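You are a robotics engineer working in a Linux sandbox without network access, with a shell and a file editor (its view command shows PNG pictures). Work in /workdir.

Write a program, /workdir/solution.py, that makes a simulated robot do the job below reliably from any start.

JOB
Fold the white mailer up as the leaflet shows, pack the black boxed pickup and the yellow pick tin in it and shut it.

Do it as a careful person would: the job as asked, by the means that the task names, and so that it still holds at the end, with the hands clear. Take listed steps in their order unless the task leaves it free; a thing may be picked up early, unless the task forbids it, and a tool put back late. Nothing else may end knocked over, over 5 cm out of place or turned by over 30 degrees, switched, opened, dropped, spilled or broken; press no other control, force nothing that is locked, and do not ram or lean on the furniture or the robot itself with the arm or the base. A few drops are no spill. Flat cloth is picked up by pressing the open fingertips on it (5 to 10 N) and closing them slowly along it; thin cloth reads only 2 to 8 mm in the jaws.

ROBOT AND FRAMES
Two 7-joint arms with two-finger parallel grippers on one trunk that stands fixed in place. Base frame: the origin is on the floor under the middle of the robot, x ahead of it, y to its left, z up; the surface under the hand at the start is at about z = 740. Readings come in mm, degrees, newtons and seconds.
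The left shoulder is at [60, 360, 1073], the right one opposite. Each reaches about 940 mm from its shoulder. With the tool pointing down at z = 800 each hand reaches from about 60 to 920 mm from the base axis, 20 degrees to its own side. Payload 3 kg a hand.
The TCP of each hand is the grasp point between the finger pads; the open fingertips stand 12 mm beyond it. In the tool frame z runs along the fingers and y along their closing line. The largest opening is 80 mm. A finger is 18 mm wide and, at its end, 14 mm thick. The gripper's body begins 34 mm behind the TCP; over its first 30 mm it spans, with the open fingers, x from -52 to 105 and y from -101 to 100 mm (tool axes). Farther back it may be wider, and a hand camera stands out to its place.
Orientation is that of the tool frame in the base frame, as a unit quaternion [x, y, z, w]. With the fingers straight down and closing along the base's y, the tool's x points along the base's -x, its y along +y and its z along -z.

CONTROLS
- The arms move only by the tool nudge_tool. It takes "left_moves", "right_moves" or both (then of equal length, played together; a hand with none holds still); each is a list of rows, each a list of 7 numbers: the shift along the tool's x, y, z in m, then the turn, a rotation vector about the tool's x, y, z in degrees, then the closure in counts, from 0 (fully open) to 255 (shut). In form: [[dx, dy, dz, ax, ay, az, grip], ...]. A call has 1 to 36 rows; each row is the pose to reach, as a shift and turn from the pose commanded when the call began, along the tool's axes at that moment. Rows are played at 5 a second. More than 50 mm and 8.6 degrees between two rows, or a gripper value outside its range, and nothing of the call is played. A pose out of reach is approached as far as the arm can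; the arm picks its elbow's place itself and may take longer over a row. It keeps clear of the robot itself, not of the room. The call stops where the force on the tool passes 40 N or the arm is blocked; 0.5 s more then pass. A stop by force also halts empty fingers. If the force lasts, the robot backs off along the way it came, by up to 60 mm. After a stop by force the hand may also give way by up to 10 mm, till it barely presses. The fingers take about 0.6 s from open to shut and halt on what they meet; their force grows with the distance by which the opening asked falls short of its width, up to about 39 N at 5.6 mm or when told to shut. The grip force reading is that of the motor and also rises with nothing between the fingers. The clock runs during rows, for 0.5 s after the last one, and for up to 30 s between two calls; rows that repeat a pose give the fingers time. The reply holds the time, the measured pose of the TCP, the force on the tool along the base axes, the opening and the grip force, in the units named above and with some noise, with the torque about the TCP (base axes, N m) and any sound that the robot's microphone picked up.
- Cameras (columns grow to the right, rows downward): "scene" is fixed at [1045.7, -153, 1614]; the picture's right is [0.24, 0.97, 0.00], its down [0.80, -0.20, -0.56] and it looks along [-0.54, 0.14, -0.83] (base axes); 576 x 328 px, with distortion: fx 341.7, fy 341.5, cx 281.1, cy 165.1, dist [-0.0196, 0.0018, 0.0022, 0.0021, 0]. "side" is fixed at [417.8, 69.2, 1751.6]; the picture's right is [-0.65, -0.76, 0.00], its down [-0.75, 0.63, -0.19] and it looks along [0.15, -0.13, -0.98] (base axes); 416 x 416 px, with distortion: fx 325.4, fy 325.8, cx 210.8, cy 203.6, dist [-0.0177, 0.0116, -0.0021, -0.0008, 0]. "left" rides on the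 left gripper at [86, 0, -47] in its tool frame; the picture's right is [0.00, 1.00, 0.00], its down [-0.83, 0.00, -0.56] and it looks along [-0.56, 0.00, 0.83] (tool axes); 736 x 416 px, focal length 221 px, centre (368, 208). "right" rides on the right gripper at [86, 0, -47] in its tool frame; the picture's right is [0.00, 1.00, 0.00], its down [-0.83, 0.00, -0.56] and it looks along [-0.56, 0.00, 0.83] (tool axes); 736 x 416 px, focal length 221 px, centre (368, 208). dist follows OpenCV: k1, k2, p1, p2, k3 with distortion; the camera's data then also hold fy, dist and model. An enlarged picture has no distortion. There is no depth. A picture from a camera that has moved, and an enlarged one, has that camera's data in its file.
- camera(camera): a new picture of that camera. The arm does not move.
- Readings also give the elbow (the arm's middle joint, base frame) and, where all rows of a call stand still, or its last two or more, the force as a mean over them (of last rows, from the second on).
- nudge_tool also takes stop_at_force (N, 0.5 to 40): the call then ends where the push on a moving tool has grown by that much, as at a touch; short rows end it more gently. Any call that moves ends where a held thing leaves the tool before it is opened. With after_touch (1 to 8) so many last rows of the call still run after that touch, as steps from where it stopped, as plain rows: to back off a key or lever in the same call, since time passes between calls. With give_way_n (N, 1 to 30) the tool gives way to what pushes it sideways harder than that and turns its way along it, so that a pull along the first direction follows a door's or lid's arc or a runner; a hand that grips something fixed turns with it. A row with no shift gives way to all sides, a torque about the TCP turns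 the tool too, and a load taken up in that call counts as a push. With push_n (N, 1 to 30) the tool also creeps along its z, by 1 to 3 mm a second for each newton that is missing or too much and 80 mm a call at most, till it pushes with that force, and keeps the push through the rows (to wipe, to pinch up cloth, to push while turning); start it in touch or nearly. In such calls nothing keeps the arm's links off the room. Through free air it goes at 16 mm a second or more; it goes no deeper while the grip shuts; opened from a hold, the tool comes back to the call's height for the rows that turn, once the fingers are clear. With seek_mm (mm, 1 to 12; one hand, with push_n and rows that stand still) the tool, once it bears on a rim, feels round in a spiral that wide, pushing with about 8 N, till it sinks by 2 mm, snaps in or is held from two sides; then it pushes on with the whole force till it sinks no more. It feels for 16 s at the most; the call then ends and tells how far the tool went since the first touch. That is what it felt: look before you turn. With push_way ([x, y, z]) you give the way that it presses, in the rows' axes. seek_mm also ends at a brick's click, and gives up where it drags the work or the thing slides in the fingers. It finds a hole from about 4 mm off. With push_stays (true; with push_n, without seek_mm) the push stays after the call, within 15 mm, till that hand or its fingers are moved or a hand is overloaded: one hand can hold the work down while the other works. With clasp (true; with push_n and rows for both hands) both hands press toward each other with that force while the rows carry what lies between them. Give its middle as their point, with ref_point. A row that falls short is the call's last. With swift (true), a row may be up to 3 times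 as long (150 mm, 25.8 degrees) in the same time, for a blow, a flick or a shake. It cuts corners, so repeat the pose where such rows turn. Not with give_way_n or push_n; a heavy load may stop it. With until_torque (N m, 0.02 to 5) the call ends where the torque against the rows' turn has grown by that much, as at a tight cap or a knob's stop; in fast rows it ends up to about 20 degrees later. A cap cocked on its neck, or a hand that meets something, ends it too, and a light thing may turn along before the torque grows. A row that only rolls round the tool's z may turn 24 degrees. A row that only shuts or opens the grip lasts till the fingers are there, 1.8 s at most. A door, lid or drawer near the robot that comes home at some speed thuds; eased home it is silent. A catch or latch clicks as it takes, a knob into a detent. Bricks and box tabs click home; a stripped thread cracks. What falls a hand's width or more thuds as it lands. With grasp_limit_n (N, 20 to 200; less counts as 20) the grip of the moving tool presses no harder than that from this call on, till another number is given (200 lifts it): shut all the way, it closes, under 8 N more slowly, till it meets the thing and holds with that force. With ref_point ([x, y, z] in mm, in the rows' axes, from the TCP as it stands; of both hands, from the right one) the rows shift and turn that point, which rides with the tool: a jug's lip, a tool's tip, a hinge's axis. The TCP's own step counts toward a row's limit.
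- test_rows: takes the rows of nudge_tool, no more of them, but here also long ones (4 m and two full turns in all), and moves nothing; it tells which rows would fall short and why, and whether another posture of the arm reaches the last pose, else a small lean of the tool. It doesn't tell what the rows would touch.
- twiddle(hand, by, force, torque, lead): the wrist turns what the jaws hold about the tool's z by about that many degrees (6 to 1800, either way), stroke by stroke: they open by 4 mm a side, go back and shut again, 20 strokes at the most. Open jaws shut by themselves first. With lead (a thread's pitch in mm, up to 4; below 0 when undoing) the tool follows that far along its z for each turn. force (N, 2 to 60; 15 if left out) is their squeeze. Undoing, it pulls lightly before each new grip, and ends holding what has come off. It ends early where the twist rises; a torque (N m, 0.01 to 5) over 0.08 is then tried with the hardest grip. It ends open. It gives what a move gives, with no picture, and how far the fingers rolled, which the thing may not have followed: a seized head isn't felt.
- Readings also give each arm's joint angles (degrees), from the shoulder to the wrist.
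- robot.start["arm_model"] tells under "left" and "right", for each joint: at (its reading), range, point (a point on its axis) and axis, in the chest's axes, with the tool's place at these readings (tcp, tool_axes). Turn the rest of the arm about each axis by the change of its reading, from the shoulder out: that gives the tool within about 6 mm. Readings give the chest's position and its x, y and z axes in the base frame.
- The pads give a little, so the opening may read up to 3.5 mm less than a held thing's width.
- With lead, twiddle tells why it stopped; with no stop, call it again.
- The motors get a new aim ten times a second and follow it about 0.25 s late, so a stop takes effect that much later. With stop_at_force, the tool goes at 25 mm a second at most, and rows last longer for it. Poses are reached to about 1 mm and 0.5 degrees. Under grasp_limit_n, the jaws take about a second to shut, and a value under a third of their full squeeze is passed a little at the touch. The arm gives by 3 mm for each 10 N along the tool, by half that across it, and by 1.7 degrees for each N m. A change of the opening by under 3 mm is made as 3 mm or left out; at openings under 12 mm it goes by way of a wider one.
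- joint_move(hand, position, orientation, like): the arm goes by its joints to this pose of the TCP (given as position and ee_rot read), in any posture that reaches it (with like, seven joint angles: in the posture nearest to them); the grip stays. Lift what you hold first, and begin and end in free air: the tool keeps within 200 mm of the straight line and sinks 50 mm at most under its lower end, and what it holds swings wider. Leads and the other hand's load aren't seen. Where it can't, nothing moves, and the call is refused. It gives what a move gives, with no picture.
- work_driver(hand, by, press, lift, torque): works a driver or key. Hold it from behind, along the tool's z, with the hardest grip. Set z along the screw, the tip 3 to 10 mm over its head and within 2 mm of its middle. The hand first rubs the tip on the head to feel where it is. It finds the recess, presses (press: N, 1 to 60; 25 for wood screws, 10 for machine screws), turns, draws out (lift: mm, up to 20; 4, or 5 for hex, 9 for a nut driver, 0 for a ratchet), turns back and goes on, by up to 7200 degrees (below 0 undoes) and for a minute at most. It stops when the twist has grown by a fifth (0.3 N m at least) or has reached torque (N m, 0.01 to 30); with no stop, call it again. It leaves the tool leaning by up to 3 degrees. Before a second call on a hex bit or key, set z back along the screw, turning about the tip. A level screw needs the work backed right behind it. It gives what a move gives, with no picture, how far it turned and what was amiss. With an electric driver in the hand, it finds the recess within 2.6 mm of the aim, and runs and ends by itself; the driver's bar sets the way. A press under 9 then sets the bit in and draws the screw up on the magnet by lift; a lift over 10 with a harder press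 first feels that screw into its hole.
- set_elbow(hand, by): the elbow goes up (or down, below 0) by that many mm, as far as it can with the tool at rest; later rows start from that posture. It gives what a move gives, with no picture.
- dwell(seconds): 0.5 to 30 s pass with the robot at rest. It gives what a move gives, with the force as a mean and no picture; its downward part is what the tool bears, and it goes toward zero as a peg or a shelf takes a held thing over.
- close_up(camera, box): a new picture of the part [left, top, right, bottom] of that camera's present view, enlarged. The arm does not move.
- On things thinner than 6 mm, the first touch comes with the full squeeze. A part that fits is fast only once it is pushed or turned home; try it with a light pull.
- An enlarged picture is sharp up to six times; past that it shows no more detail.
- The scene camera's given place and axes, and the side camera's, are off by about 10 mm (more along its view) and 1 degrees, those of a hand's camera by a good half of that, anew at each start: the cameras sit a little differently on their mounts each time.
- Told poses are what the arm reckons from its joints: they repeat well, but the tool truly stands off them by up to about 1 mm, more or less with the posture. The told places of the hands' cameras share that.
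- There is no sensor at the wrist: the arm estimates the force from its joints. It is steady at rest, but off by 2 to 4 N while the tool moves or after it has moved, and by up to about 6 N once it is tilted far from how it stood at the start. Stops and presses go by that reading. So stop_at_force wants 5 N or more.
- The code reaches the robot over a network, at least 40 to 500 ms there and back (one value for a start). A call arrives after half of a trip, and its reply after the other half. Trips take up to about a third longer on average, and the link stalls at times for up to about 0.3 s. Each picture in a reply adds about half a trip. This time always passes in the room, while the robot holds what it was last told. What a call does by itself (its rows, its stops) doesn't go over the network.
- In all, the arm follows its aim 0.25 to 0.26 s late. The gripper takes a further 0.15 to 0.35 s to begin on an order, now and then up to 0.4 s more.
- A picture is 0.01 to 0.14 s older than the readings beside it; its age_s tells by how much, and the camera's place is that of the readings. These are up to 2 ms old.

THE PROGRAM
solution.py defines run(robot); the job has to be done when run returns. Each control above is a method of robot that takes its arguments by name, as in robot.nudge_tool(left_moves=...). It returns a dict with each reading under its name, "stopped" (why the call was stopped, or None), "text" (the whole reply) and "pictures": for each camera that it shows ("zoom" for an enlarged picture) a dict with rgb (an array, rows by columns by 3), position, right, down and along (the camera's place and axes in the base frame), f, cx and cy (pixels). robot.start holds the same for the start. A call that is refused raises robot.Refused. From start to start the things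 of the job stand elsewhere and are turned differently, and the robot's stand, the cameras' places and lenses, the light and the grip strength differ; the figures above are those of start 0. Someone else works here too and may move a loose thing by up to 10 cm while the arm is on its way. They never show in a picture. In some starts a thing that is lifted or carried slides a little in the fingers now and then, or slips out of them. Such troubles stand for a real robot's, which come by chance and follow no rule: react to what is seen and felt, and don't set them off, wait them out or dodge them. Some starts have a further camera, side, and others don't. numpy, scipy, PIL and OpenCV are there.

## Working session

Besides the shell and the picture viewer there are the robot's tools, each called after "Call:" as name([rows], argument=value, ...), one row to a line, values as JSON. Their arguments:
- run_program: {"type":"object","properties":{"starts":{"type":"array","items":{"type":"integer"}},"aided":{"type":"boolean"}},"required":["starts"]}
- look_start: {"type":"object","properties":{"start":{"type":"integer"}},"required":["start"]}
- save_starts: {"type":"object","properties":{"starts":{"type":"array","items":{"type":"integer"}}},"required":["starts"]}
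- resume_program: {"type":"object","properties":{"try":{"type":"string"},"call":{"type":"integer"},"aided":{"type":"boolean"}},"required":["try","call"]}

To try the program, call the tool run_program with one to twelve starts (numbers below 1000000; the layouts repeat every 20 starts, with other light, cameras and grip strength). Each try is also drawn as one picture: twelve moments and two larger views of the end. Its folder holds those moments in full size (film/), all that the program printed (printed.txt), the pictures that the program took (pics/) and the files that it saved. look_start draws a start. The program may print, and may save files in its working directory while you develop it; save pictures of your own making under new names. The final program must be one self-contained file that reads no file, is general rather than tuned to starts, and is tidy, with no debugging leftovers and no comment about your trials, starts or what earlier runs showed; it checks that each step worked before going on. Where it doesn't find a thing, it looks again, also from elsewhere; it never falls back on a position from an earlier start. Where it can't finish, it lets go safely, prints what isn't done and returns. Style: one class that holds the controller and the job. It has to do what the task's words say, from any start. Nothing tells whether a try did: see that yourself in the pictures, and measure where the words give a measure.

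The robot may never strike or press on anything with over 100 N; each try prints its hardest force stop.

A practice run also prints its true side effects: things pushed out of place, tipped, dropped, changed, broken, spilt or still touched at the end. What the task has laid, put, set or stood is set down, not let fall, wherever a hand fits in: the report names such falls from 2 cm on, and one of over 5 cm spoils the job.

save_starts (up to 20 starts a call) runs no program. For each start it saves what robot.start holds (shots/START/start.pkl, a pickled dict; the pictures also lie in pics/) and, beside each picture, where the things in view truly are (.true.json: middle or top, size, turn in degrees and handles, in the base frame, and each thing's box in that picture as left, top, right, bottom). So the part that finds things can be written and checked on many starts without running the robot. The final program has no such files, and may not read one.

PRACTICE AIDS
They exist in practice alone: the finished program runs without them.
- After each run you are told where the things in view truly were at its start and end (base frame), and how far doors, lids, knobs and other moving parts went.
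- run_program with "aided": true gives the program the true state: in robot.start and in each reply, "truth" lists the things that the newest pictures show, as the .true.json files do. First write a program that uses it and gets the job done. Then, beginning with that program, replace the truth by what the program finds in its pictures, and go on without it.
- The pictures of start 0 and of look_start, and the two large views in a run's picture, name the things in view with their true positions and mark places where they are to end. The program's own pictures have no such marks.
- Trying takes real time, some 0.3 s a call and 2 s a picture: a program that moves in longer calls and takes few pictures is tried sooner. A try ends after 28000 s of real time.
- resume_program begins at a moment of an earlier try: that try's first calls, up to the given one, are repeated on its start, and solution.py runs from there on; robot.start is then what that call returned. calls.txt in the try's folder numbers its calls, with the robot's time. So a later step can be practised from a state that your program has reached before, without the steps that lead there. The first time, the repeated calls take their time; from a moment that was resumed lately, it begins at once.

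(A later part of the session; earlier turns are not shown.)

```bash
cd /workdir; cat src/d_look.py; cat dev/mk.sh; cat dev/aid.py
```

```text
    # ------------------------------------------------------------ looking

    def lookout(self, hand, camera, away, tilt):
        """Put a hand's camera on a point, looking down and back against the level direction `away`."""
        rotation = lean(away, tilt) @ downward(away)
        pose = (camera - rotation @ CAMERA, rotation)
        if len(fractions(self.sent[hand], pose, 12, 3)) == 1:
            return
        other = arm_shape(OTHER[hand], self.joints(OTHER[hand]))
        options = courses(hand, [pose])
        if not options:
            raise RuntimeError(f"the {hand} camera does not get to its place")
        self.swing_arm(hand, *pose, max(options, key=lambda course: course_merit(course, other))[0])
        self.wait(0.5)

    def view(self, hand, points=None):
        """A picture of a hand's camera; with points, enlarged to the part that holds them."""
        position, rotation, _ = self.pose(hand)
        if points is None:
            picture = self.call("camera", camera=hand)["pictures"][hand]
        else:
            whole = self.robot.start["pictures"][hand]
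            camera = {"position": position + rotation @ CAMERA, "axes": CAMERA_AXES @ rotation.T,
                      "f": whole["f"], "centre": np.array([whole["cx"], whole["cy"]])}
            pixels = project(camera, points)
            size = np.array(whole["rgb"].shape[1::-1])
            half = size * np.clip(((np.ptp(pixels, axis=0) + 40) / size).max(), 0.55, 1) / 2
            middle = np.clip((pixels.min(0) + pixels.max(0)) / 2, half, size - half)
            box = np.array([middle - half, middle + half])
            picture = self.call("close_up", camera=hand, box=box.astype(int).ravel().tolist())["pictures"]["zoom"]
        return make_view(picture, hand, rotation, self.near, self.far)

    def overview(self, x, y=0, height=370):
        """Pictures of the whole table from the robot's side."""
        for hand in sorted(HANDS, key=lambda h: -SIDE[h] * self.sent[h][0][1]):
            self.lookout(hand, vec(x, y - 260 * SIDE[hand], TABLE + height), vec(-1, 0), 0)
        return [self.view(hand) for hand in HANDS]

    def side_views(self, hinges=(), shift=0, height=340):
        """Pictures of the mailer from its left and its right, with room for these hinges to be open."""
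        points = np.vstack([card_points(angles, self.origin, self.axes)
                            for angles in (self.angles, {**self.angles, **dict.fromkeys(hinges, 0)})])
        middle = self.origin + vec(shift + 60 * (self.angles["back wall"] < 45), 0, height)
        for hand, side in SIDE.items():
            self.lookout(hand, np.maximum(middle + side * vec(35, -300), vec(310, -np.inf)), vec(0, -side), 15)
        return [self.view(hand, points) for hand in HANDS]

    def corrected(self, views):
        return [remount(view, self.mount[view["hand"]]) for view in views]

    def state(self):
        return np.r_[self.origin[:2], self.yaw, [self.angles[name] for name in HINGES], *self.mount.values()]

    def adopt(self, views, state, least=0.55):
        """Believe a state if the pictures confirm enough of its outline.  Tells whether they do."""
        support = outline_support(views, state)
        if support < least:
            return False
        self.support = support
        self.origin, self.yaw = vec(*state[:2], TABLE), (state[2] + 270) % 360 - 270
        self.angles = dict(zip(HINGES, state[3:]))
        self.mount = dict(zip(HANDS, state[-12:].reshape(2, 6)))
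        return True

    def fit(self, views, hinges):
        """Fit the mailer's place and folds, with more and more doubt in what was expected."""
        expected = self.state()
        shifted = search_mailer(views, expected, 40, 5, np.arange(-16, 17, 4))
        best = fit_mailer(views, shifted, hinges)
        for start, doubted in ((expected, hinges), (None, HINGES), (expected, HINGES)):
            support = outline_support(views, best)
            if support > np.clip(self.support - 0.1, 0.66, 0.82):
                break
            other = fit_mailer(views, best if start is None else start, doubted)
            if likeness(views, other) > likeness(views, best) + 150 and outline_support(views, other) > support + 0.05:
                best = other
        return self.adopt(views, best)

    def locate_items(self, views, names):
        """Find items on the free table around the mailer, each in the view that shows it best."""
        views, frames = self.corrected(views), stacked_frames(self.angles, self.origin, self.axes)
        places = grid(vec((self.near + self.far) / 2, self.origin[1], TABLE), 620, 8)
        places = places[(places[:, 0] > self.near) & (places[:, 0] < self.far)]
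        for name in names:
            spots = []
            for view in views:
                beside = {**view, name: np.where(silhouette(view, frames), np.float32(0.3), view[name])}
                spots.append((*spot_item(beside, name, places), view))
            contrast, position, yaw, view = max(
                spots, key=lambda spot: spot[0] - np.linalg.norm(spot[1] - spot[3]["position"]) / 1000)
            if contrast > 0.5:
                self.items[name] = trace_item(view, name, position, yaw)

    def measure_table(self, views):
        """Find the table's near edge, and the first thing beyond the blank."""
        xs = np.arange(self.near - 120, self.far + 160, 2)
        places = np.array([[vec(x, self.origin[1] + y, TABLE) for y in range(-300, 301, 4)] for x in xs])
        seen, sharp = sharp_places(self.corrected(views), stacked_frames(self.angles, self.origin, self.axes), places)
        for position, _ in self.items.values():
            seen &= np.linalg.norm(places - position, axis=2) > 80
        seen, sharp = seen.sum(1), (sharp & seen).sum(1)
        edge = xs[((sharp > np.maximum(0.5 * seen, 20)) | (seen < 20)) & (xs < self.near + 60)]
        things = xs[((sharp > 5) | (seen < 50)) & (xs > self.far - 30)]
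        self.near = edge[-1] - 6 if len(edge) else xs[0]
        self.far = things[0] + 4 if len(things) else xs[-1]

    def survey(self):
        """Find the blank and the items, and learn from the blank how the cameras sit on their mounts."""
        for x, y, height in ((275, 0, 370), (275, 0, 430), (380, -60, 400), (230, 60, 400)):
            views = self.overview(x, y, height)
            rough = search_mailer(views, self.state(), 380, 14, np.arange(-180, 180, 8))
            if self.adopt(views, fit_mailer(views, rough, calibrate=True)):
                both = views + self.side_views()
                if self.adopt(both, fit_mailer(both, np.r_[self.state()[:-12], np.zeros(12)], calibrate=True), 0.7):
                    break
        else:
            raise RuntimeError("the mailer is not to be seen")
        sides = [self.view(hand) for hand in HANDS]
        stretch = card_points(self.angles, self.origin, self.axes)[:, 0]
        self.near, self.far = stretch.min(), stretch.max() + 5
        self.locate_items(views, list(ITEM_SIZE))
        self.measure_table(sides)
        if len(self.items) < len(ITEM_SIZE):
            self.find_items()

    def look(self, *hinges):
        """Measure the mailer's place and folds; the named hinges may be far from what is expected."""
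        if self.angles["back wall"] > 45:
            hinges += ("back wall", "tuck flap")
        for shift, height in ((0, 340), (-70, 390), (60, 390)):
            if self.fit(self.side_views(hinges, shift, height), hinges):
                return
            whole = [self.view(hand) for hand in HANDS]
            moved = search_mailer(whole, self.state(), 150, 8, np.arange(-48, 49, 8))
            if self.adopt(whole, fit_mailer(whole, moved, hinges)) and self.fit(self.side_views(hinges), hinges):
                return
        raise RuntimeError("the mailer is not to be seen as it should be")

    def find_items(self):
        """Look for the items that are still on the table, from further places if need be."""
        self.items = {}
        for shift, y, height in ((40, 0, 370), (150, -70, 400), (-20, 70, 420)):
            wanted = [name for name in ITEM_SIZE if name not in {*self.packed, *self.items}]
            if wanted:
                self.locate_items(self.overview(max(self.near + shift, 200), self.origin[1] + y, height), wanted)

    def shows_inside(self, view, name):
        """Whether a view from above shows an item in the box: the tin by its colour, the pickup by its print."""
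        view, = self.corrected([view])
        floor = np.array([[vec(u, v, 19) for u in range(-70, 71)] for v in range(-47, 48)])
        pixels = project(view, self.origin + floor @ self.axes.T)
        light, yellow = sample(view["light"], pixels), sample(view[TIN], pixels) > 0.5
        tin = cv2.morphologyEx(yellow.astype(np.uint8), cv2.MORPH_OPEN, np.ones((7, 7)))
        if name == TIN:
            return tin.sum() > 400
        letters = light > 1.35 * cv2.morphologyEx(light, cv2.MORPH_OPEN, np.ones((13, 13)))
        return np.sum(letters & (cv2.dilate(tin, np.ones((21, 21))) == 0)) > 450

    def lies_inside(self, name):
        """Look into the box from above, and from a second place if the item does not show."""
        self.lookout("left", vec(self.origin[0], self.origin[1] + 380, TABLE + 340), vec(0, 1), 0)
        for u in (60, 110):
            self.lookout("right", self.origin + self.axes @ vec(u, -15, 340), self.axes[:, 0], 0)
            if self.shows_inside(self.view("right", card_points(self.angles, self.origin, self.axes)), name):
                return True
        return False

#!/bin/bash
# mk.sh final | see   [extra file]
cd /workdir; cat src/a_geometry.py src/b_vision.py src/c_control.py src/d_look.py src/e_job.py > solution.py
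[ "$1" != final ] && cat dev/aid.py >> solution.py
[ -n "$2" ] && cat $2 >> solution.py
python3 -m py_compile solution.py


# ======================= practice layer (not part of the final program)
import pickle, time, builtins
np.set_printoptions(precision=1, suppress=True, linewidth=170)
DRY = False
def print(*a):
    with open('log.txt', 'a') as f: f.write(' '.join(str(x) for x in a) + '\n')
def short(k): return k if k == 'lid' else ''.join(w[0] for w in k.split()).upper()
def brief(A, ref): return ' '.join('%s=%.0f' % (short(k), v) for k, v in A.items() if abs(v - ref.get(k, 0)) > 2.5)
TRUE = {'black boxed pickup': PICKUP, 'yellow pick tin': TIN}
class Dev(MailerPacker):
    op = ''
    def __init__(s, robot):
        s.T = {}; s.A = dict.fromkeys(HINGES, 0.); s.piv = {}; s.fresh = set(); s.n = 0; s.shown = {}; s.calls = 0; s.hinges = ()
        super().__init__(robot); s.take(robot.start)
    def take(s, r):
        for t in r.get('truth') or []:
            k = t['name'].replace('white mailer ', ''); s.T[k] = t; s.fresh.add(k)
            if 'now' in t and k in s.A: s.A[k] = t['now']; s.piv[k] = t['pivot']
    def call(s, control, **kw):
        r = super().call(control, **kw); s.take(r); s.calls += 1
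        if not DRY:
            with open('calls.pkl', 'ab') as f: pickle.dump(dict(n=s.calls, op=s.op, control=control, kw=kw, reply={k: v for k, v in r.items() if k != 'pictures'}, state={k: v for k, v in s.__dict__.items() if k in KEEP}), f)
        if r.get('stopped') and 'as much as' not in r['stopped'] and 'left the tool' not in r['stopped']: print('  STOP', s.calls, r['stopped'][11:80].replace('the force on the tool passed its limit at', ''))
        for l in r['text'].splitlines():
            if 'heard' in l: print('  ' + l[:60])
            if 'out of reach' in l: print('  SHORT', s.calls, l[:260])
        return r
    def side_views(s, *a, **k):
        v = super().side_views(*a, **k)
        if not DRY and s.T: s.call('camera', camera='scene')
        return v
    def lookout(s, *a):
        super().lookout(*a); s.piv = {}; s.fresh = set()
    def truth(s):
        t = s.T['white mailer']; c = vec(*t['centre'][:2], TABLE); yaw = t['yaw']; T = panel_frames(s.A); A = [vec(0, 0)]; B = [c]
        for k, p in s.piv.items():
            par, d, e, _ = PANELS[k]
            if 'wing' not in k and (par == 'base' or par in s.piv): A.append(T[par][0] @ (d * e + vec(0, -83.5 * ('front ear' in k) + 83.5 * ('back ear' in k), CARD / 2)) + T[par][1]); B.append(p)
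        if len(A) > 5 and t['tilt'] < 2:
            A = np.array(A) @ [1, 1j, 0]; B = np.array(B) @ [1, 1j, 0]; z = np.vdot(A - A.mean(), B - B.mean()); z /= abs(z); o = B.mean() - z * A.mean()
            c = vec(o.real, o.imag, TABLE); yaw = np.degrees(np.angle(z))
        return c, yaw
    def save(s, kind, views, **more):
        s.n += 1; keep = ('hand', 'position', 'axes', 'f', 'centre', 'tool')
        V = [{**{k: v[k] for k in keep}, 'png': cv2.imencode('.png', v['rgb'])[1]} for v in views]
        pickle.dump(dict(kind=kind, views=V, state={k: getattr(s, k) for k in KEEP}, true=s.T and (*s.truth(), dict(s.A)), T=s.T, fresh=s.fresh, time=s.reading['time'], **more), open('look%03d.pkl' % s.n, 'wb'))
    def survey(s):
        if not DRY: return super().survey()
        s.overview(275); s.origin, s.yaw = s.truth(); s.side_views(); x = card_points(s.angles, s.origin, s.axes)[:, 0]; import os; s.near, s.far = x.min() + 8, x.max() + float(os.environ.get('FAR', 5)); s.locate_items([], list(ITEM_SIZE))
    def fit(s, views, hinges):
        if DRY: s.angles = {k: np.float64(v) for k, v in s.angles.items()}; s.yaw = np.float64(s.yaw); return True
        s.save('fit', views, hinges=hinges); s.saved = True; return super().fit(views, hinges)
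    saved = False
    def adopt(s, views, state, *least):
        if not s.saved: s.save('adopt', views, result=state)
        s.saved = False; ok = super().adopt(views, state, *least); note = ' q%.2f' % outline_support(views, state) + ('' if ok else ' BAD')
        if s.T:
            c, yaw = s.truth(); e = state[:2] - c[:2]
            if np.abs(e).max() > 2.2 or abs(state[2] - yaw) > 1.2: note += ' ERR %s %.1f' % (e, state[2] - yaw)
            note += ''.join(' %s:%.0f!' % (short(k), s.A[k]) for k in s.A if k in s.fresh and abs(s.A[k] - s.angles[k]) > 4)
        print('  >%d %.0f,%.0f,%.0f' % (s.n, *s.origin[:2], s.yaw), brief(s.angles, s.shown) + note); s.shown = {k: v if abs(v - s.shown.get(k, 0)) > 2.5 else s.shown.get(k, 0) for k, v in s.angles.items()}
        return ok
    def true_item(s, k): t = s.T[k]; return vec(*t['centre'][:2], TABLE), t['yaw']
    def locate_items(s, views, names):
        if DRY: s.items.update({name: s.true_item(k) for k, name in TRUE.items() if name in names}); return
        s.save('items', views, names=names); super().locate_items(views, names); out = []
        for k, name in TRUE.items():
            if name not in names: continue
            if name not in s.items: out.append(name + ' MISSING')
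            elif k in s.T: out.append('%s err %s %.0f' % (name, (s.items[name][0] - s.true_item(k)[0])[:2], ((s.items[name][1] - s.T[k]['yaw'] + 90) % 180 - 90) * (name == PICKUP)))
            else: out.append('%s %s' % (name, s.items[name][0][:2]))
        print('  items%d' % s.n, *out)
    def shows_inside(s, view, name):
        if DRY: return True
        s.save('inside', [view]); r = super().shows_inside(view, name); print('  inside%d' % s.n, name, r); return r
    def measure_table(s, views):
        was = s.near, s.far; s.save('table', views); super().measure_table(views); t = s.T.get('mailer leaflet')
        print('  table %.0f..%.0f (card %.0f..%.0f)' % (s.near, s.far, *was), t and [(vec(*t['centre'][:2]) + turn(UP, t['yaw']) @ vec(k * 210, -96))[:2] for k in (-1, 1)])
    def route(s, hand, joints, opening, away, reversible=False):
        r = super().route(hand, joints, opening, away, reversible)
        if r[0] > 6 and not reversible: print('  ROUTE', hand, '%.0f' % r[0], s.where(hand))
        return r
    def check_rows(s, rows, pressing):
        super().check_rows(rows, pressing)
        if DRY:
            q = {h: s.joints(h) for h in HANDS}; worst = np.array([200., 200, 200, 200])
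            for i in range(len(next(iter(rows.values())))):
                for h in rows: q[h] = track(h, q[h], *rows[h][i][:2])
                if i % 3 == 0: worst = np.minimum(worst, [forearm_gap(*[arm_shape(h, q[h]) for h in HANDS]), min(joint_slack(q[h]) for h in rows), min(s.leaflet_gap(*rows[h][i][:2]) for h in rows), min(box_distance(hand_boxes(rows[h][i][2]), (s.item_points() - rows[h][i][0]) @ rows[h][i][1]) for h in rows) + 99 * (s.op in ('pack', 'set_aside'))])
            if (worst < [25, 3, -12, 3]).any(): print('  TIGHT', s.op, h, 'fore %.0f joint %.0f leaflet %.0f item %.0f' % tuple(worst))
    def latch_wall(s, hand):
        go = s.go; out = []
        def told(h, poses, **k):
            r = go(h, poses, **k); out.append('w%.0f/F%.0f/z%.0f' % (s.reading[h + '_width'], s.lift_force(h), s.where(h)[2]) + ('/%.0f' % s.A[side_wall(hand)[1]] if s.T else '') + '*' * s.clicks)
            if DRY: s.clicks = 2; s.reading[h + "_position"] = s.reading[h + "_position"] + 8 * UP
            return r
        s.go = told
        try: super().latch_wall(hand)
        finally:
            del s.go
            if not DRY: print('    latch', *out[1:11])
KEEP = ('berth', 'origin', 'yaw', 'angles', 'mount', 'near', 'far', 'items', 'tabs', 'packed', 'support')
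_make_view = make_view
def make_view(picture, *a): return {} if DRY else {**_make_view(picture, *a), 'rgb': picture['rgb']}
def logged(name):
    def f(s, *a):
        s.op = name; print('#%d' % s.calls, name, *[x for x in a if isinstance(x, str)], *([a[0][:2]] if name in ('slide', 'drag') else [])); return getattr(MailerPacker, name)(s, *a)
    setattr(Dev, name, f)
for name in 'set_aside drag slide curl crease_front_wall fold_back_wall fold_front_wall fold_ear roll_wall pack fold_wing shut'.split(): logged(name)
def run(robot):
    b = Dev(robot); b.run(); print('END %.0f s cpu %.0f' % (b.reading['time'], time.process_time()))
```

```bash
cd /workdir; sed -n 1,330p src/e_job.py
```

```text
    # ------------------------------------------------------------ holding and sliding the card

    def hold_flat(self, hand, point, x_axis, opening, force, partner):
        """Pin flat card to the table with both fingertips."""
        pose = partial(self.at, rotation=downward(x_axis), opening=opening)
        self.enter([(hand, [pose(point + (CARD + 10) * UP)])], partner=partner)
        self.touch(hand, pose(point + (CARD - 3) * UP), 6)
        self.bear_down(hand, force)

    def hold_flap(self, hand, partner):
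        """Pin the flat side flap on the hand's own side."""
        self.hold_flat(hand, vec(188 * SIDE[hand], 0), vec(SIDE[hand], 0), 68, 14.5, [partner])

    def pinch_front_wall(self, hand, offset, partner):
        """Pinch the standing front wall upright, `offset` from its middle."""
        side, lean_out = SIDE[hand], -54 - 40 * cos(self.angles["front wall"])

        def pose(v, w, opening):
            return self.at(vec(offset * side, v, w), downward(vec(side, 0)), opening)

        self.enter([(hand, [pose(lean_out, 75, 36), pose(lean_out, 36, 36)])], partner=partner)
        self.pinching.add(hand)
        self.go(hand, [pose(lean_out, 36, 36)] + [pose(-55, 36, 36)] * 2, step=10)
        self.go(hand, [pose(-55, 36, 0)] * 6)
        if self.reading[hand + "_width"] > 6:
            raise RuntimeError("the fingers caught more than the front wall")
        self.angles["front wall"] = 89

    def hold_front_wall(self, hand, offset, partner):
        self.pinch_front_wall(hand, offset, [partner])
        self.bear_down(hand, 10)

    def slide_way(self, goal, bend=1):
        """(origin, axes) of the blank on its way to lie square at goal, short of the leaflet."""
        card, way = card_points(self.angles, np.zeros(3), np.eye(3)), []
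        for share in np.linspace(0, 1, 7):
            axes = turn(UP, self.yaw + (-90 - self.yaw) * share)
            origin = self.origin + (goal - self.origin) * [share, share ** bend, 0]
            if share:
                origin[0] = min(origin[0], self.far - 6 - (card @ axes[0]).max())
            way.append((origin, axes))
        return way

    def plan_slide(self, x):
        """The goal at this x, and the bend of the way there, that keep clearest of the items."""
        rim, items = card_points(self.angles, np.zeros(3), np.eye(3))[:len(RIM):2, :2], self.item_points()

        def merit(plan):
            goal, bend = plan
            gaps = [np.linalg.norm(((items - origin) @ axes)[:, None, :2] - rim, axis=2).min(initial=99)
                    for origin, axes in self.slide_way(goal, bend)[1:]]
            beyond_reach = max(0, goal[1] - interp(x, [420, 465, 520], [120, 10, -90]))
            return (min(min(gaps) + 30, gaps[-1], 60) - abs(bend - 1) - 2 * beyond_reach
                    - 0.1 * abs(goal[1] + 20) - 0.02 * abs(goal[1] - self.origin[1]))

        return max(((vec(x, y, TABLE), bend) for y in range(-200, 121, 10) for bend in (1, 0.5, 2)), key=merit)

    def slide(self, goal, bend):
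        """Slide the blank with a hand on each side flap.  The fingertips trail, as upright ones would jam."""
        way, flat, paths = self.slide_way(goal, bend), self.angles["back wall"] < 20, {}
        pairs = [pair for pair in SLIDE_SPOTS if flat or min(np.abs(pair)) > 100]
        spots = min((np.outer(pair, vec(1, 0)) + vec(0, -8 if flat else -30, CARD) for pair in pairs),
                    key=lambda pair: max(15, *(cramp(hand, origin + axes @ spot)
                                               for hand, spot in zip(HANDS, pair) for origin, axes in way)))
        for (hand, side), spot in zip(SIDE.items(), spots):
            heading = unit(np.subtract(*(origin + axes @ spot for origin, axes in way[::-6])) @ way[3][1] + 1e-6)
            x_axes = [vec(0, -1), vec(side, 0), vec(0, 1)] if flat else [vec(0, -1)]
            rotations = [lean(heading, 15) @ downward(x_axis) for x_axis in x_axes]
            ways = [(hand, [(origin + axes @ (spot + 8 * UP * (i == 0) - r @ leading_corner(r, -UP)), axes @ r, 0)
                            for i, (origin, axes) in enumerate(way)]) for r in rotations]
            path = ways[self.enter(ways)][1]
            self.touch(hand, (path[0][0] - 11 * UP, *path[0][1:]), 6)
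            paths[hand] = path
        for index in range(len(way)):
            self.move({hand: [(vec(*path[index][0][:2], self.pose(hand)[0][2] - 2.6), *path[index][1:])]
                       for hand, path in paths.items()}, step=2.8 if index else 1.2, turn_step=3)
        self.origin, self.yaw = way[-1][0], -90
        self.move({hand: [(p + 14 * UP, r, 0)] * 3 for hand, (p, r, _) in self.sent.items()}, step=5)

    def drag(self, goal, bend):
        """Slide the mailer by its standing front wall."""
        hand, way = max(HANDS, key=lambda h: SIDE[h] * self.origin[1]), self.slide_way(goal, bend)
        self.pinch_front_wall(hand, 20, [])
        position, rotation, _ = self.sent[hand]
        held, attitude = (position - self.origin) @ self.axes, self.axes.T @ rotation
        self.go(hand, [(origin + axes @ held, axes @ attitude, 0) for origin, axes in way], step=6, turn_step=3)
        self.origin, self.yaw = way[-1][0], -90

    def bring_to(self, x, tolerance):
        self.berth = None
        goal, bend = self.plan_slide(x)
        self.achieve("the mailer is not in a place to work on it",
                     partial(self.drag if self.angles["front wall"] > 60 else self.slide, goal, bend), self.look,
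                     lambda slack: (abs(self.origin[0] - x) < tolerance * (1 + 2 * slack)
                                    and abs(self.origin[1] - goal[1]) < 12 + 15 * slack
                                    and abs(self.yaw + 90) < 4 + 4 * slack), tries=8)
        self.berth = self.origin

    # ------------------------------------------------------------ folding

    def curl(self, name, behind, angle, press):
        """Raise the edge of a flat end flap, so that a finger can get behind it later.

        One finger presses just behind the crease, the other closes on the flap's
        edge, and the hand tips over by `angle`.
        """
        _, crease, out, outline = PANELS[name]
        length = (np.array(outline) @ out[:2]).max() - crease
        snug = length * cos(self.angles[name]) + behind - 13
        wide, tight = snug + 16, snug - 4.3
        dip = -np.degrees(2.3 / snug)
        level = dip + 1.7 * press * snug / 2000

        def tipped(way, point, tip, width, opening=None):
            return self.at(point + FINGER * sin(max(0, -tip)) * UP,
                           lean(-out, tip) @ downward(way * cross(UP, out)), opening or width,
                           TIP - vec(0, way * (width / 2 + FINGER)))

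        heel = (crease - behind - 10.5) * out + vec(0, -5 * abs(out[0]), CARD)
        options = [(hand, way) for way in (1, -1) for hand in HANDS if way != out[0]]
        hand, way = options[self.enter([(h, [tipped(w, heel + 8 * UP, 0, wide), tipped(w, heel, angle, wide)])
                                        for h, w in options])]
        pose, go = partial(tipped, way), partial(self.go, hand)
        go([pose(heel + 8 * UP, 0, wide)] * 2)
        unloaded = self.lift_force(hand)
        self.touch(hand, pose(heel - 2 * UP, 0, wide), 5)
        heel[2] = self.where(hand, TIP - vec(0, way * (wide / 2 + FINGER)))[2]
        go([pose(heel - UP, 0.8 * dip, wide)] * 2 + [pose(heel - UP, 0.8 * dip, wide, snug)] * 5, step=2)
        heel += 8 * out
        go([pose(heel - 5 * UP, level, snug)] * 3, step=1.5)
        depth = 5 * np.clip(press / max(self.lift_force(hand) - unloaded, 1), 0.8, 2.2) * UP
        go([pose(heel - depth, level, snug)] * 2 + [pose(heel - depth, level, snug, tight)] * 5, step=1.5)
        heel += 2.1 * out
        go([pose(heel - depth, 2, tight)], turn_step=1.3)
        go([pose(heel - depth, angle, tight)] * 2, turn_step=2.5)
        self.wait(5)
        self.angles[name], ease = 14 + 0.4 * self.angles[name], 0.45 * angle
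        go([pose(heel - 3 * UP, ease, tight)], step=2.5, turn_step=3)
        go([pose(heel + 3 * UP, ease, tight)] + [pose(heel + 3 * UP, ease, tight, tight + 10)] * 4
           + [pose(heel + 22 * UP, ease, tight, tight + 10)], step=4, turn_step=3)
        self.park(hand)

    def curl_end(self, name, behind, first, again):
        """Curl a flap until it stays up; first and again are (angle, press) for flat and for bent card."""
        self.achieve(f"the {name} does not rise from the table",
                     lambda: self.curl(name, behind, *(first if self.angles[name] < 8 else again)),
                     partial(self.look, name), lambda slack: self.angles[name] > 16.5 - 4.5 * slack, tries=9)

    def tuck_edge(self, hinge, angle, load):
        """The tuck flap's edge and slope when a push on that edge has swung a hinge to this angle.

        The creases in between give as springs under the push and under the card's weight.
        """
        chain = ["front wall", "back wall", "lid", "tuck flap"]
        stiffness, lengths = np.array([11.8, 11.8, 10.8, 10]), np.array([108, 59, 104, 53])
        weights, yields_at = np.array([0.2, 0.066, 0.1, 0.032]), 14.4
        rest, k = np.array([0] + [self.angles[name] for name in chain[1:]], float), chain.index(hinge)
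        bends, strain = rest.copy(), angle - rest[k]
        bends[k] = angle
        for _ in range(12):
            slopes = np.cumsum(bends)
            joints = np.r_[0, np.cumsum(lengths * np.exp(1j * np.radians(slopes)))]
            middles = (joints[1:] + joints[:-1]).real / 2
            sag = np.array([weights[i:] @ (middles[i:] - joints[i].real) for i in range(4)]) * np.clip(strain, 0, 1)
            levers = (np.conj(joints[-1] - joints[:-1]) * np.exp(1j * np.radians(max(165, slopes[-1] + 75)))).imag
            moments = levers / levers[k] * (stiffness[k] * min(strain, yields_at) * load + sag[k]) - sag
            bends[k + 1:] = (bends + rest + np.clip(moments / stiffness, -9, 14))[k + 1:] / 2
        return vec(0, joints[-1].real - 54, joints[-1].imag + CARD / 2), slopes[-1]

    def swing_pose(self, hinge, u, angle, load=1, out=0):
        """Shut fingers behind the tuck flap's edge, which swings the blank about the front or back crease."""
        back = hinge == "back wall"
        rotation = downward(vec(0, -1))
        overlap = self.tuck_edge(hinge, self.angles[hinge] * back, 1)[0][2] - 1.8
        edge, slope = self.tuck_edge(hinge, angle, load)
        overlap = interp(slope, [70, 100], [min(overlap, 25), 22])
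        push = interp(edge[2], [25, 80, 130], [2.5, 0.5, -0.5] if back else [2.5, 2, 2])
        out *= max(1, self.angles["tuck flap"] / 20)  # a flap that looks steep may lie flatter and reach farther
        point = edge + vec(u, out - push) - overlap * (UP if slope < 90 else vec(0, cos(slope), sin(slope)))
        return self.at(point, rotation, 0, leading_corner(rotation, vec(0, -1)))

    def swing(self, hand, pose, start, end, **options):
        """Follow a swing, slowly while the card leaves the table."""
        angles = [start]
        while angles[-1] != end:
            step = interp(angles[-1], [0, 15, 25], [0.35, 0.8, 2.5])
            angles.append(np.clip(end, angles[-1] - step, angles[-1] + step))
        self.go(hand, [pose(angle, **options) for angle in angles[1:] + [end] * 2])

    def crease_front_wall(self):
        """Start the front wall's fold: pin the wall and swing the rest of the blank up."""
        pose = partial(self.swing_pose, "front wall", 20)
        way = [pose(0, out=8)] + [pose(angle) for angle in (15, 30, 45)]
        self.hold_flat("left", vec(-22, -69), vec(0, -1), 78, 13, [way])
        self.enter([("right", way)])
        self.go("right", [pose(0)] * 3, step=2)
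        self.swing("right", pose, 0, 48)
        self.wait(6)
        self.swing("right", pose, 48, 16, load=0, out=4)
        self.go("right", [pose(14, load=0, out=20)], step=8)
        self.angles["front wall"] = 20
        self.park("right", vec(0, 0, 70))

    def fold_back_wall(self):
        """Swing the back wall over by the tuck flap, then press it far past upright by the lid's root."""
        pose, start = partial(self.swing_pose, "back wall", -30), self.angles["back wall"]
        rotation, set_in = downward(vec(0, -1)), self.angles["lid"]

        def on_lid(wall, distance, lid):
            frame, shift = panel_frames({"back wall": wall, "lid": lid + set_in})["lid"]
            return self.at(frame @ vec(-30, 113 + distance) + shift, rotation, 0, leading_corner(rotation, vec(0, -1)))

        way = [pose(start, out=8)] + [pose(angle) for angle in np.linspace(start, 140, 5)[1:]]
        self.hold_flap("left", way)
        self.enter([("right", way)])
        self.go("right", [pose(start)] * 3, step=2)
        self.swing("right", pose, start, 138)
        self.go("right", [on_lid(135, 104, 13), on_lid(133, 70, 11), on_lid(135, 13, 5)], step=8)
        self.go("right", [on_lid(142, 13, 6.8)] * 2 + [on_lid(146.5, 13, 7.9)] * 2, step=2)
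        self.wait(12)
        self.go("right", [on_lid(135, 13, 5), on_lid(133, 70, 11), on_lid(130, 104, 13)], step=8)
        self.swing("right", pose, 130, 75, load=0, out=3)
        self.angles.update({"back wall": 86, "lid": max(set_in, 4), "left back ear": -10, "right back ear": -10})
        self.park("right", vec(0, 10, 30))

    def front_wall_pose(self, angle, out=0):
        """Shut fingers against the outside of the front wall."""
        overlap = interp(angle, [12, 30, 70, 110, 165], [11, 12, 9, 11, 12])
        tilt = interp(angle, [12, 25, 45, 90, 130], [0, 12, 15, 5, 18])
        frame, shift = panel_frames({"front wall": angle})["front wall"]
        along, rotation = -frame[:, 1], lean(vec(0, -1), tilt) @ downward(vec(1, 0))
        rise, share = -rotation[:, 2], interp(angle, [15, 60], [0, 1])
        point = frame @ vec(-62, -112.5) + shift - overlap * (rise if angle < 90 - tilt else along)
        point += (out - 2) * unit((1 - share) * along - share * frame[:, 2])
        point += rise * max(0, 2.2 + 2 * FINGER * sin(tilt) - point[2])
        return self.at(point, rotation, 0, leading_corner(downward(vec(1, 0)), vec(0, 1)))

    def fold_front_wall(self):
        pose, start = self.front_wall_pose, self.angles["front wall"]
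        way = [pose(start, 7), pose(max(start, 90)), pose(140)]
        self.hold_flap("left", way)
        self.enter([("right", way)])
        self.go("right", [pose(start)] * 2, step=2)
        angles = np.r_[span(start, max(start, 48), 4)[1:], span(max(start, 48), 152, 8), 152, 152]
        self.go("right", [pose(angle) for angle in angles])
        self.wait(12)
        self.go("right", [pose(angle) for angle in span(152, 72, 8)])
        self.angles.update({"front wall": 87, "left front ear": -11, "right front ear": -11})
        self.park("right", vec(0, -10))

    def ear_pose(self, hand, wall, angle, out=0):
        """The inner of the open fingers against the outside of an ear."""
        side, name, stands = SIDE[hand], f"{hand} {wall} ear", self.angles[f"{wall} wall"]
        if wall == "back":
            frame, shift = panel_frames({"back wall": interp(angle, [0, 30], [stands, 85]), name: angle})[name]
            opening, heading = interp(angle, [0, 40], [80, 50]), interp(angle, [5, 85], [0, 90])
            x_axis = vec(side * cos(heading), -sin(heading))
            rotation = lean(x_axis, interp(angle, [0, 25, 70, 130], [25, 22, 15, 22])) @ downward(x_axis)
            contact = vec(0, np.sign(rotation[:, 1] @ vec(side, 1)) * (opening + FINGER) / 2)
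            out += np.abs(frame[:, 2] @ rotation) @ vec(HALF_FINGER, FINGER / 2)
            spot = vec(interp(angle, [0, 10, 85, 145], [128, 128, 119, 123]), interp(angle, [0, 25], [82, 85]))
        else:
            frame, shift = panel_frames({"front wall": stands, name: angle})[name]
            opening, rotation = interp(angle, [40, 120], [20, 44]), downward(vec(0, -1))
            contact = vec(HALF_FINGER * (1 if angle > 90 else -1), -side * rotation[0, 1] * (opening / 2 + FINGER))
            out -= FINGER * sin(min(angle, 0))
            spot = vec(interp(angle, [10, 80, 90, 145], [125, 127, 129, 135]) - 2 * HALF_FINGER * (angle > 90), -82)
        return self.at(frame @ (spot * [side, 1, 0]) + shift - out * frame[:, 2], rotation, opening, TIP + contact)

    def fold_ear(self, hand, wall):
        name, pose = f"{hand} {wall} ear", partial(self.ear_pose, hand, wall)
        start = self.angles[name] if self.angles[name] > 15 else min(0, self.angles[name])

        def way():
            return [pose(start, 10)] + [pose(angle) for angle in np.linspace(start, 145, 4)[1:]]

        if wall == "back":
            self.hold_flap(OTHER[hand], way())
        else:
            self.hold_front_wall(OTHER[hand], 68, way())
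        self.enter([(hand, way())], vec(25 * SIDE[hand], 0))
        self.go(hand, [pose(angle) for angle in [*span(start, 145, 5), 145]], step=5)
        self.wait(8)
        self.go(hand, [pose(angle, 2) for angle in span(145, 75, 11)])
        self.angles[name] = 86
        self.park(hand, vec(12 * SIDE[hand], -25 * (wall == "back")))

    def roll_pose(self, hand, angle, out=0):
        """The inner finger on the end of a side flap that rolls up and over; 255 is the finished wall."""
        side, rotation = SIDE[hand], downward(vec(0, -1))
        first, *rest = [self.angles[name] for name in side_wall(hand)]

        def edge_at(a):
            strained = rest + np.array([8, 7]) * np.clip((a - first) / 14, 0, 1)
            slopes = np.cumsum([min(a, 90), *(strained + (90 - strained) * max(a - 90, 0) / 165)])
            return vec(88 + [59.3, 7, 56.4] @ cos(slopes), -3, CARD / 2 + [59.3, 7, 56.4] @ sin(slopes)), slopes[-1]

        edge, slope = edge_at(angle)
        overlap = interp(slope, [60, 100, 180, 250], [min(edge_at(first)[0][2] - 1.8, 24), 20, 24, 14])
        point = edge - overlap * (UP if slope < 90 else vec(cos(slope), 0, sin(slope)))
        point += vec(sin(slope), 0, -cos(slope)) * (interp(slope, [60, 90], [0, CARD / 2]) + out * (slope >= 90))
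        point[0] += (out - interp(edge[2], [45, 80], [2.3, 0])) * (slope < 90)
        point[0] += FINGER / 2 * interp(slope, [170, 190], [1, -1])
        opening = interp(slope, [47, 147], [12, 80])
        contact = TIP + vec(0, -side * rotation[0, 1] * (opening + FINGER) / 2)
        return self.at(point * [side, 1, 1], rotation, opening, contact), slope

    def over_wall(self, hand, u, w, opening, v=-3):
        return self.at(vec(u * SIDE[hand], v, w), downward(vec(0, -1)), opening)

    def roll_wall(self, hand):
        """Roll a side flap up over the ears and down inside, and latch its tabs."""
        first, *rest = [self.angles[name] for name in side_wall(hand)]
        if first > 80:
            way = [self.over_wall(hand, 84, w, 30) for w in (75, 23)]
            self.hold_front_wall(OTHER[hand], 68, way)
            self.enter([(hand, way)], vec(60 * SIDE[hand], 0))
            self.go(hand, way[1:], step=8, stop_at_force=15)
        else:
            self.tabs[hand] = 0
            (self.gather_flap if sum(rest) > 95 else self.roll_flap)(hand)
        self.latch_wall(hand)
        self.angles.update({**dict.fromkeys(side_wall(hand), 90), "back wall": 87})
        self.park(hand)

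    def roll_flap(self, hand):
        """Roll a side flap by its end, until the jaws are astride the wall."""
        first, over = self.angles[f"{hand} outer wall"], partial(self.over_wall, hand)
        angles = np.r_[span(first, first + 14, 1)[1:], span(first + 14, 255, 3)[1:]]
        stroke = [pose for pose, slope in (self.roll_pose(hand, angle) for angle in angles) if slope < 229]
```

```bash
cd /workdir; sed -n 330,650p src/e_job.py
```

```text
        stroke = [pose for pose, slope in (self.roll_pose(hand, angle) for angle in angles) if slope < 229]
        start, slope = self.roll_pose(hand, first)
        way = [self.roll_pose(hand, first, 8 if slope < 90 else 14)[0], *stroke[25::20], over(85, 23, 20)]
        self.hold_front_wall(OTHER[hand], 68, way)
        if slope < 60:
            # On its way the hand's body presses the lid forward, which stands the back wall upright.
            self.enter([(hand, [over(178, 75, 12, 125)] + way)], vec(60 * SIDE[hand], 0))
            self.go(hand, [over(178, 75, 12, v) for v in (72, 72, 95)], step=6)
            self.go(hand, [over(245, 75, 12, 95), over(245, 75, 12), way[0]])
        else:
            self.enter([(hand, way)], vec(0, 0, 25))
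        self.go(hand, [start] * 3, step=2)
        self.go(hand, stroke + stroke[-1:])
        middle = abs(self.where(hand)[0])
        self.go(hand, [over(interp(opening, [40, 80], [85, middle]), w, opening)
                       for opening, w in [(70, 32), (56, 27), (44, 24), (32, 23)]])

    def gather_flap(self, hand):
        """Stand a side flap that has sprung back up with the outer finger, and fold it in with the inner one."""
        def pose(outer, w, opening):
            return self.over_wall(hand, outer - opening / 2, w, opening)

        first = self.angles[f"{hand} outer wall"]
        outer, low = 100 + 60 * cos(first), max(60 * sin(first) - 8, 20)
        way = [pose(outer, low + 50, 80), pose(outer, low, 80), pose(90, 46, 80), pose(90, 55, 80)]
        self.hold_front_wall(OTHER[hand], 68, way)
        self.enter([(hand, way)], vec(0, 0, 25))
        self.go(hand, way[1:] + [pose(90, 55, opening) for opening in range(76, 42, -4)], step=4)
        self.go(hand, [pose(90, 55 - 32 * share, 44 - 12 * share) for share in span(0, 1, 0.1)], stop_at_force=15)

    def latch_wall(self, hand):
        """With the jaws astride the wall, hold its inner side against the ears and press the tabs home with the palm."""
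        def press(u, opening, force, count):
            top = self.where(hand)[2]
            if top < 11:
                raise RuntimeError("the side wall is not under the hand")
            self.go(hand, [self.over_wall(hand, u, top - force / 2.5, opening)] * count, step=1.5, tolerant=True)
            self.tabs[hand] = self.clicks

        self.clicks, middle = self.tabs[hand], 85
        for shift in (9, 12, 7):
            self.go(hand, [self.over_wall(hand, middle, 23, 20)] * 3, step=3, tolerant=True)
            press(middle, 6, 4, 6)
            middle = np.clip(abs(self.where(hand)[0]), 81, 89)
            press(middle, 16, 0, 4)
            press(middle + shift, 16, 0, 2)
            for force in (12, 17, 21, 25, 29):
                if self.clicks < 2:
                    press(middle + shift, 16, force, 3)
            press(middle + shift, 16, 0, 2)
            if self.clicks >= 2:
                break
        press(middle, 22, 0, 4)
        press(middle, 22, 22, 3)
        for _ in range(2):
            if self.lift_force(hand) < 23:
                self.go(hand, [(self.sent[hand][0] - (26 - self.lift_force(hand)) / 3.3 * UP, *self.sent[hand][1:])] * 3,
                        step=1.2, tolerant=True)
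        self.go(hand, [self.over_wall(hand, middle, w, 22) for w in (20, 80)], step=10)

    def check_wall(self, hand):
        """Look at a side wall.  It stays upright only with its inner side, which is hard to see, down in the box."""
        self.look(*side_wall(hand)[:1 if self.tabs[hand] >= 2 else 3])
        if self.angles[f"{hand} outer wall"] > 80:
            self.angles.update(dict.fromkeys(side_wall(hand), 90))

    def wing_pose(self, hand, angle, out=0):
        """Shut fingers, reaching in from the side, against the outside of a lid wing."""
        side, name = SIDE[hand], f"{hand} lid wing"
        rotation = lean(vec(side, 0), 70) @ downward(vec(side, 0))
        lid = self.angles["lid"] + interp(angle, [0, 15, 60, 120], [0, 7, 4, -5])
        frame, shift = panel_frames({"back wall": 89, "lid": lid, name: angle})[name]
        out += np.abs(frame[:, 2] @ rotation) @ vec(HALF_FINGER, FINGER)
        spot = vec(side * interp(angle, [60, 140], [115.4, 121.4]), 168)
        return self.at(frame @ spot + shift - out * frame[:, 2], rotation, 0)

    def fold_wing(self, hand):
        name, pose, away = f"{hand} lid wing", partial(self.wing_pose, hand), vec(40 * SIDE[hand], 0)
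        start = self.angles[name] if self.angles[name] > 15 else 0
        way = [pose(start, 10)] + [pose(angle) for angle in np.linspace(start, 142, 4)[1:]]
        self.hold_front_wall(OTHER[hand], 30, way)
        self.enter([(hand, way)], away)
        self.go(hand, [pose(angle) for angle in [*span(start, 142, 5), 142]], step=5)
        self.wait(8)
        self.go(hand, [pose(angle, 2) for angle in span(142, 70, 11)])
        self.angles[name] = 85
        self.park(hand, away)

    # ------------------------------------------------------------ packing and shutting

    def grasp_ways(self, name):
        """For each way to grip an item: the poses over it, on it, and with it lifted."""
        (position, yaw), (_, width, height) = self.items[name], ITEM_SIZE[name]
        ways = []
        for heading in ([yaw - 90, yaw + 90] if name == PICKUP else [-90, -135, -45, -180, 0]):
            axes = turn(UP, heading)
            ways.append([(position + axes @ (GRIP[name] + w * UP - GRIP_ATTITUDE @ TIP), axes @ GRIP_ATTITUDE, opening)
                         for w, opening in ((65, width + 26), (height - 9, width + 26), (45, 0))])
        return ways

    def holds(self, hand, name):
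        return -5 < self.reading[hand + "_width"] - ITEM_SIZE[name][1] < 4

    def pick_up(self, name, onward):
        """Lift an item by its upper half, in a posture that suits the poses onward(hand).  Tells the hand."""
        if name not in self.items:
            raise RuntimeError(f"the {name} is not to be seen")
        hand = "left" if self.items[name][0][1] > self.origin[1] else "right"
        ways = self.grasp_ways(name)
        hover = ways[self.enter([(hand, way + onward(hand)) for way in ways])][0]
        self.items.pop(name)
        self.locate_items([self.view(hand)], [name])
        ways = [way for way in (self.grasp_ways(name) if name in self.items else [])
                if len(fractions(hover, way[0], 25, 20)) == 1]
        if not ways:
            raise RuntimeError(f"the {name} has moved")
        hover, grasp, lifted = ways[0]
        self.go(hand, [hover, grasp, grasp], step=10)
        self.go(hand, [(*grasp[:2], 0)] * 8, grasp_limit_n=20)
        self.items.pop(name)
        self.carrying.add(hand)
        self.carry(hand, name, [self.sent[hand]], [lifted])
        return hand

    def carry(self, hand, name, *legs):
        for poses in legs:
            self.go(hand, poses, step=25)
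            if not self.holds(hand, name):
                raise RuntimeError(f"the {name} is not held well")

    def set_aside(self, name):
        """Put an item that is in the way down beside the front or the back of the mailer."""
        position = self.items[name][0]
        u = ((position - self.origin) @ self.axes)[0]
        places = [self.origin + self.axes @ vec(np.sign(u) * max(abs(u), 250), v) for v in (105, -105)]
        goal = max(places, key=lambda p: 10 * min(p[0] - self.near, self.far - p[0], 55) + np.linalg.norm(p - position))
        hand = self.pick_up(name, lambda hand: [])
        self.carry(hand, name, [(self.sent[hand][0] + goal - position, *self.sent[hand][1:])])
        self.free_hands()
        self.find_items()

    def pack(self, name, place):
        """Lower an item into the box as far as the hand fits."""
        def onward(hand):
            points = [vec(265 * SIDE[hand], -20, 90), place + vec(0, -25, 90), place + 85 * UP, place + 21.5 * UP]
            return [self.at(point + GRIP[name], GRIP_ATTITUDE, 0) for point in points]

        hand = self.pick_up(name, onward)
        beside, front, above, inside = onward(hand)
        self.carry(hand, name, [beside])
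        self.go(hand, [front, above], step=25)
        if self.holds(hand, name):
            self.go(hand, [inside], step=4, stop_at_force=9)
        if self.where(hand)[2] > 32:
            self.go(hand, [above, front, beside], step=25)
            raise RuntimeError(f"the {name} does not go into the box")
        self.delivered.add(name)
        self.release(hand)
        self.go(hand, [(*pose[:2], self.sent[hand][2]) for pose in (above, front)], step=15)
        self.park(hand)

    def check_packing(self, name):
        """An item counts as packed if it shows in the box, and was either let go there or is gone from the table."""
        self.look()
        if name not in self.delivered:
            self.find_items()
        if name not in self.items and self.lies_inside(name):
            self.packed.add(name)
        self.delivered.discard(name)
        self.find_items()

    def shut_pose(self, way, point, tilt, opening, finger):
        """The front (finger 1) or the rear (-1) fingertip on a point, with the hand leaning toward the robot."""
        rotation = downward(vec(way, 0))
        contact = TIP + vec(0, -finger * rotation[1, 1] * opening / 2)
        return self.at(point, lean(vec(0, -1), tilt) @ rotation, opening, contact)

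    def lid_spots(self, lid, tuck, distance):
        """The points on the outside of the lid and of the tuck flap at a distance from their crease."""
        frames = panel_frames({"back wall": 90, "lid": lid, "tuck flap": tuck})
        return [frames[name][0] @ vec(0, v) + frames[name][1]
                for name, v in (("lid", 217 - distance), ("tuck flap", 217 + distance))]

    def shut(self):
        """Fold the tuck flap, hold it to the lid in a wedge, and swing the wedge in behind the front wall."""
        lid, tuck = self.angles["lid"] + self.angles["back wall"] - 90, self.angles["tuck flap"]
        pinched = min(lid + 16, 56)

        def fold(way, stage, up=0):
            edge = self.lid_spots(lid + interp(stage, [0, 0.25], [0, 6]), tuck + stage * (104 - lid - tuck), 53)[1]
            return self.shut_pose(way, edge + vec(0, 7, up - interp(stage, [0.8, 1], [0, 2.5])), 0, 70, 1)

        def wedge(lid_angle, tuck_angle):
            rear, front = self.lid_spots(lid_angle, tuck_angle, 30)
            _, dv, dw = rear - front
            return rear, front, np.degrees(np.arctan2(dw, dv)), np.hypot(dv, dw)

        def close(way, stage, up=0):
            lid_angle = interp(stage, [0, 1, 2, 3, 4, 5, 6], [lid, pinched - 10, pinched - 6, pinched, 66, 69, 90])
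            tuck_angle = interp(stage, [0, 1, 2, 3], [max(tuck, 55), 90, 110, 134])
            rear, front, tilt, opening = wedge(lid_angle, tuck_angle)
            if stage < 3:
                _, _, tilt, opening = wedge(pinched, 134)
                return self.shut_pose(way, front + (up + 14 * max(0, cos(lid_angle + tuck_angle - 12))) * UP,
                                      interp(stage, [0, 3], [-12, tilt]),
                                      interp(stage, [0, 1, 2, 3], [60, 52, 37, opening]), 1)
            stages = [4, 4.5, 5, 6]
            return self.shut_pose(way, rear + up * UP, interp(stage, stages, [tilt, 24, 12, 4]),
                                  interp(stage, stages, [opening, 36, 52, 58]), -1)

        unfolded, options = tuck < 50, [(hand, way) for way in (1, -1) for hand in HANDS]
        ways = [(h, ([fold(w, 0, 8), fold(w, 1)] if unfolded else [close(w, 0, 15)]) + [close(w, s) for s in (3, 4, 6)])
                for h, w in options]
        hand, way = options[self.enter(ways, vec(0, 0, 10))]
        if unfolded:
            self.go(hand, [fold(way, stage) for stage in [*span(0, 1, 0.043), 1, 1]], step=4)
            self.wait(5)
            self.go(hand, [fold(way, stage, 5) for stage in span(1, 0.3, 0.08)] + [close(way, 0, 15)])
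        for start, end, step in ((0, 3, 0.085), (3, 3.8, 0.043), (3.8, 4, 0.043), (4, 5, 0.085), (5, 6, 0.085)):
            self.go(hand, [close(way, stage) for stage in [*span(start, end, step), end]], step=4)
            if end < 6 and self.lift_force(hand) > 18:
                self.go(hand, [close(way, stage) for stage in span(end, 3, 0.07)] + [close(way, 0, 30)], step=4)
                raise RuntimeError("the lid met something")
        self.go(hand, [close(way, 6, -3)] * 2, step=1.5)
        self.wait(8)
        self.go(hand, [close(way, 6, 10), close(way, 6, 70)], step=4)
        self.angles.update({"lid": 90, "tuck flap": 90})
        self.park(hand, vec(0, 0, 30))

    # ------------------------------------------------------------ the job

    def make_room(self):
        """Square up a mailer that has been pushed off its place, and set aside an item that is in the way."""
        obstacle, self.obstacle = self.obstacle, None
        if self.berth is not None and (np.linalg.norm(self.origin - self.berth) > 40 or abs(self.yaw + 90) > 12):
            self.bring_to(self.berth[0], 8)
        elif obstacle in self.items:
            self.set_aside(obstacle)

    def achieve(self, failure, work, check, done, tries=5):
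        """Repeat a piece of work until the pictures show its result.

        done(slack) judges the result; slack grows from 0 to 1 as the tries run out.
        """
        for attempt in range(tries):
            if done(max(0, attempt - 1) / (tries - 1)):
                return
            checks = [check]
            try:
                self.make_room()
                work()
            except RuntimeError as error:
                print(f"Interrupted: {error}")
                checks.append(self.find_items)
            self.free_hands()
            for look in checks:
                look()
        if not done(1):
            raise RuntimeError(failure)

    def fold(self, name, work, least, *hinges):
        self.achieve(f"the {name} is not folded", work, partial(self.look, name, *hinges),
                     lambda slack: self.angles[name] > least * (1 - 0.1 * slack))

    def fold_and_pack(self):
        self.survey()
        supported = min(self.near + 100, 519, self.far - 303)  # with the front wall on the table and the lid in reach
        self.bring_to(min(max(supported, 465), self.far - 323), 5)
        self.curl_end("tuck flap", 12, (26, 21), (28, 17))
        if self.origin[0] < supported - 6:
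            self.bring_to(supported, 3)
        self.fold("front wall", self.crease_front_wall, 13)
        handy = min(max(465, self.near + 68), self.far - 175)
        if self.origin[0] > handy + 12:
            self.bring_to(handy, 6)
        self.fold("back wall", self.fold_back_wall, 78, "lid", "tuck flap")
        self.find_items()
        self.bring_to(handy, 12)
        self.fold("front wall", self.fold_front_wall, 80)
        self.find_items()
        for hand in HANDS:
            self.curl_end(f"{hand} inner wall", 4.5, (31, 19), (28, 17))
        for hand in ("right", "left"):
            for wall in ("back", "front"):
                self.fold(f"{hand} {wall} ear", partial(self.fold_ear, hand, wall), 75)
        self.find_items()
        for hand in HANDS:
            self.achieve(f"the {hand} side wall is not latched", partial(self.roll_wall, hand),
                         partial(self.check_wall, hand),
                         lambda slack: self.angles[f"{hand} outer wall"] > 80 and (self.tabs[hand] >= 2 or slack == 1))
        self.find_items()
        for name, place in ((TIN, vec(24, -3)), (PICKUP, vec(-28, 3))):
            self.achieve(f"the {name} is not in the box", partial(self.pack, name, place),
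                         partial(self.check_packing, name), lambda slack: name in self.packed, tries=6)
        for hand in HANDS:
            self.fold(f"{hand} lid wing", partial(self.fold_wing, hand), 78)
        self.berth = None
        self.achieve("the lid is not shut", self.shut, partial(self.look, "lid", "tuck flap"),
                     lambda slack: self.angles["lid"] > 84)

    def run(self):
        try:
            self.fold_and_pack()
        except Exception as error:
            print(f"Not done: {error}; the mailer is not packed and shut.")
            try:
                self.free_hands()
            except RuntimeError as further:
                print(f"The hands are not clear: {further}.")


def run(robot):
    MailerPacker(robot).run()
```

```bash
cd /workdir; sh dev/mk.sh final; wc -l solution.py; grep -n "truth\|pickle\|open(" solution.py; cp solution.py dev/final_107.py
```

```text
1757 solution.py
```

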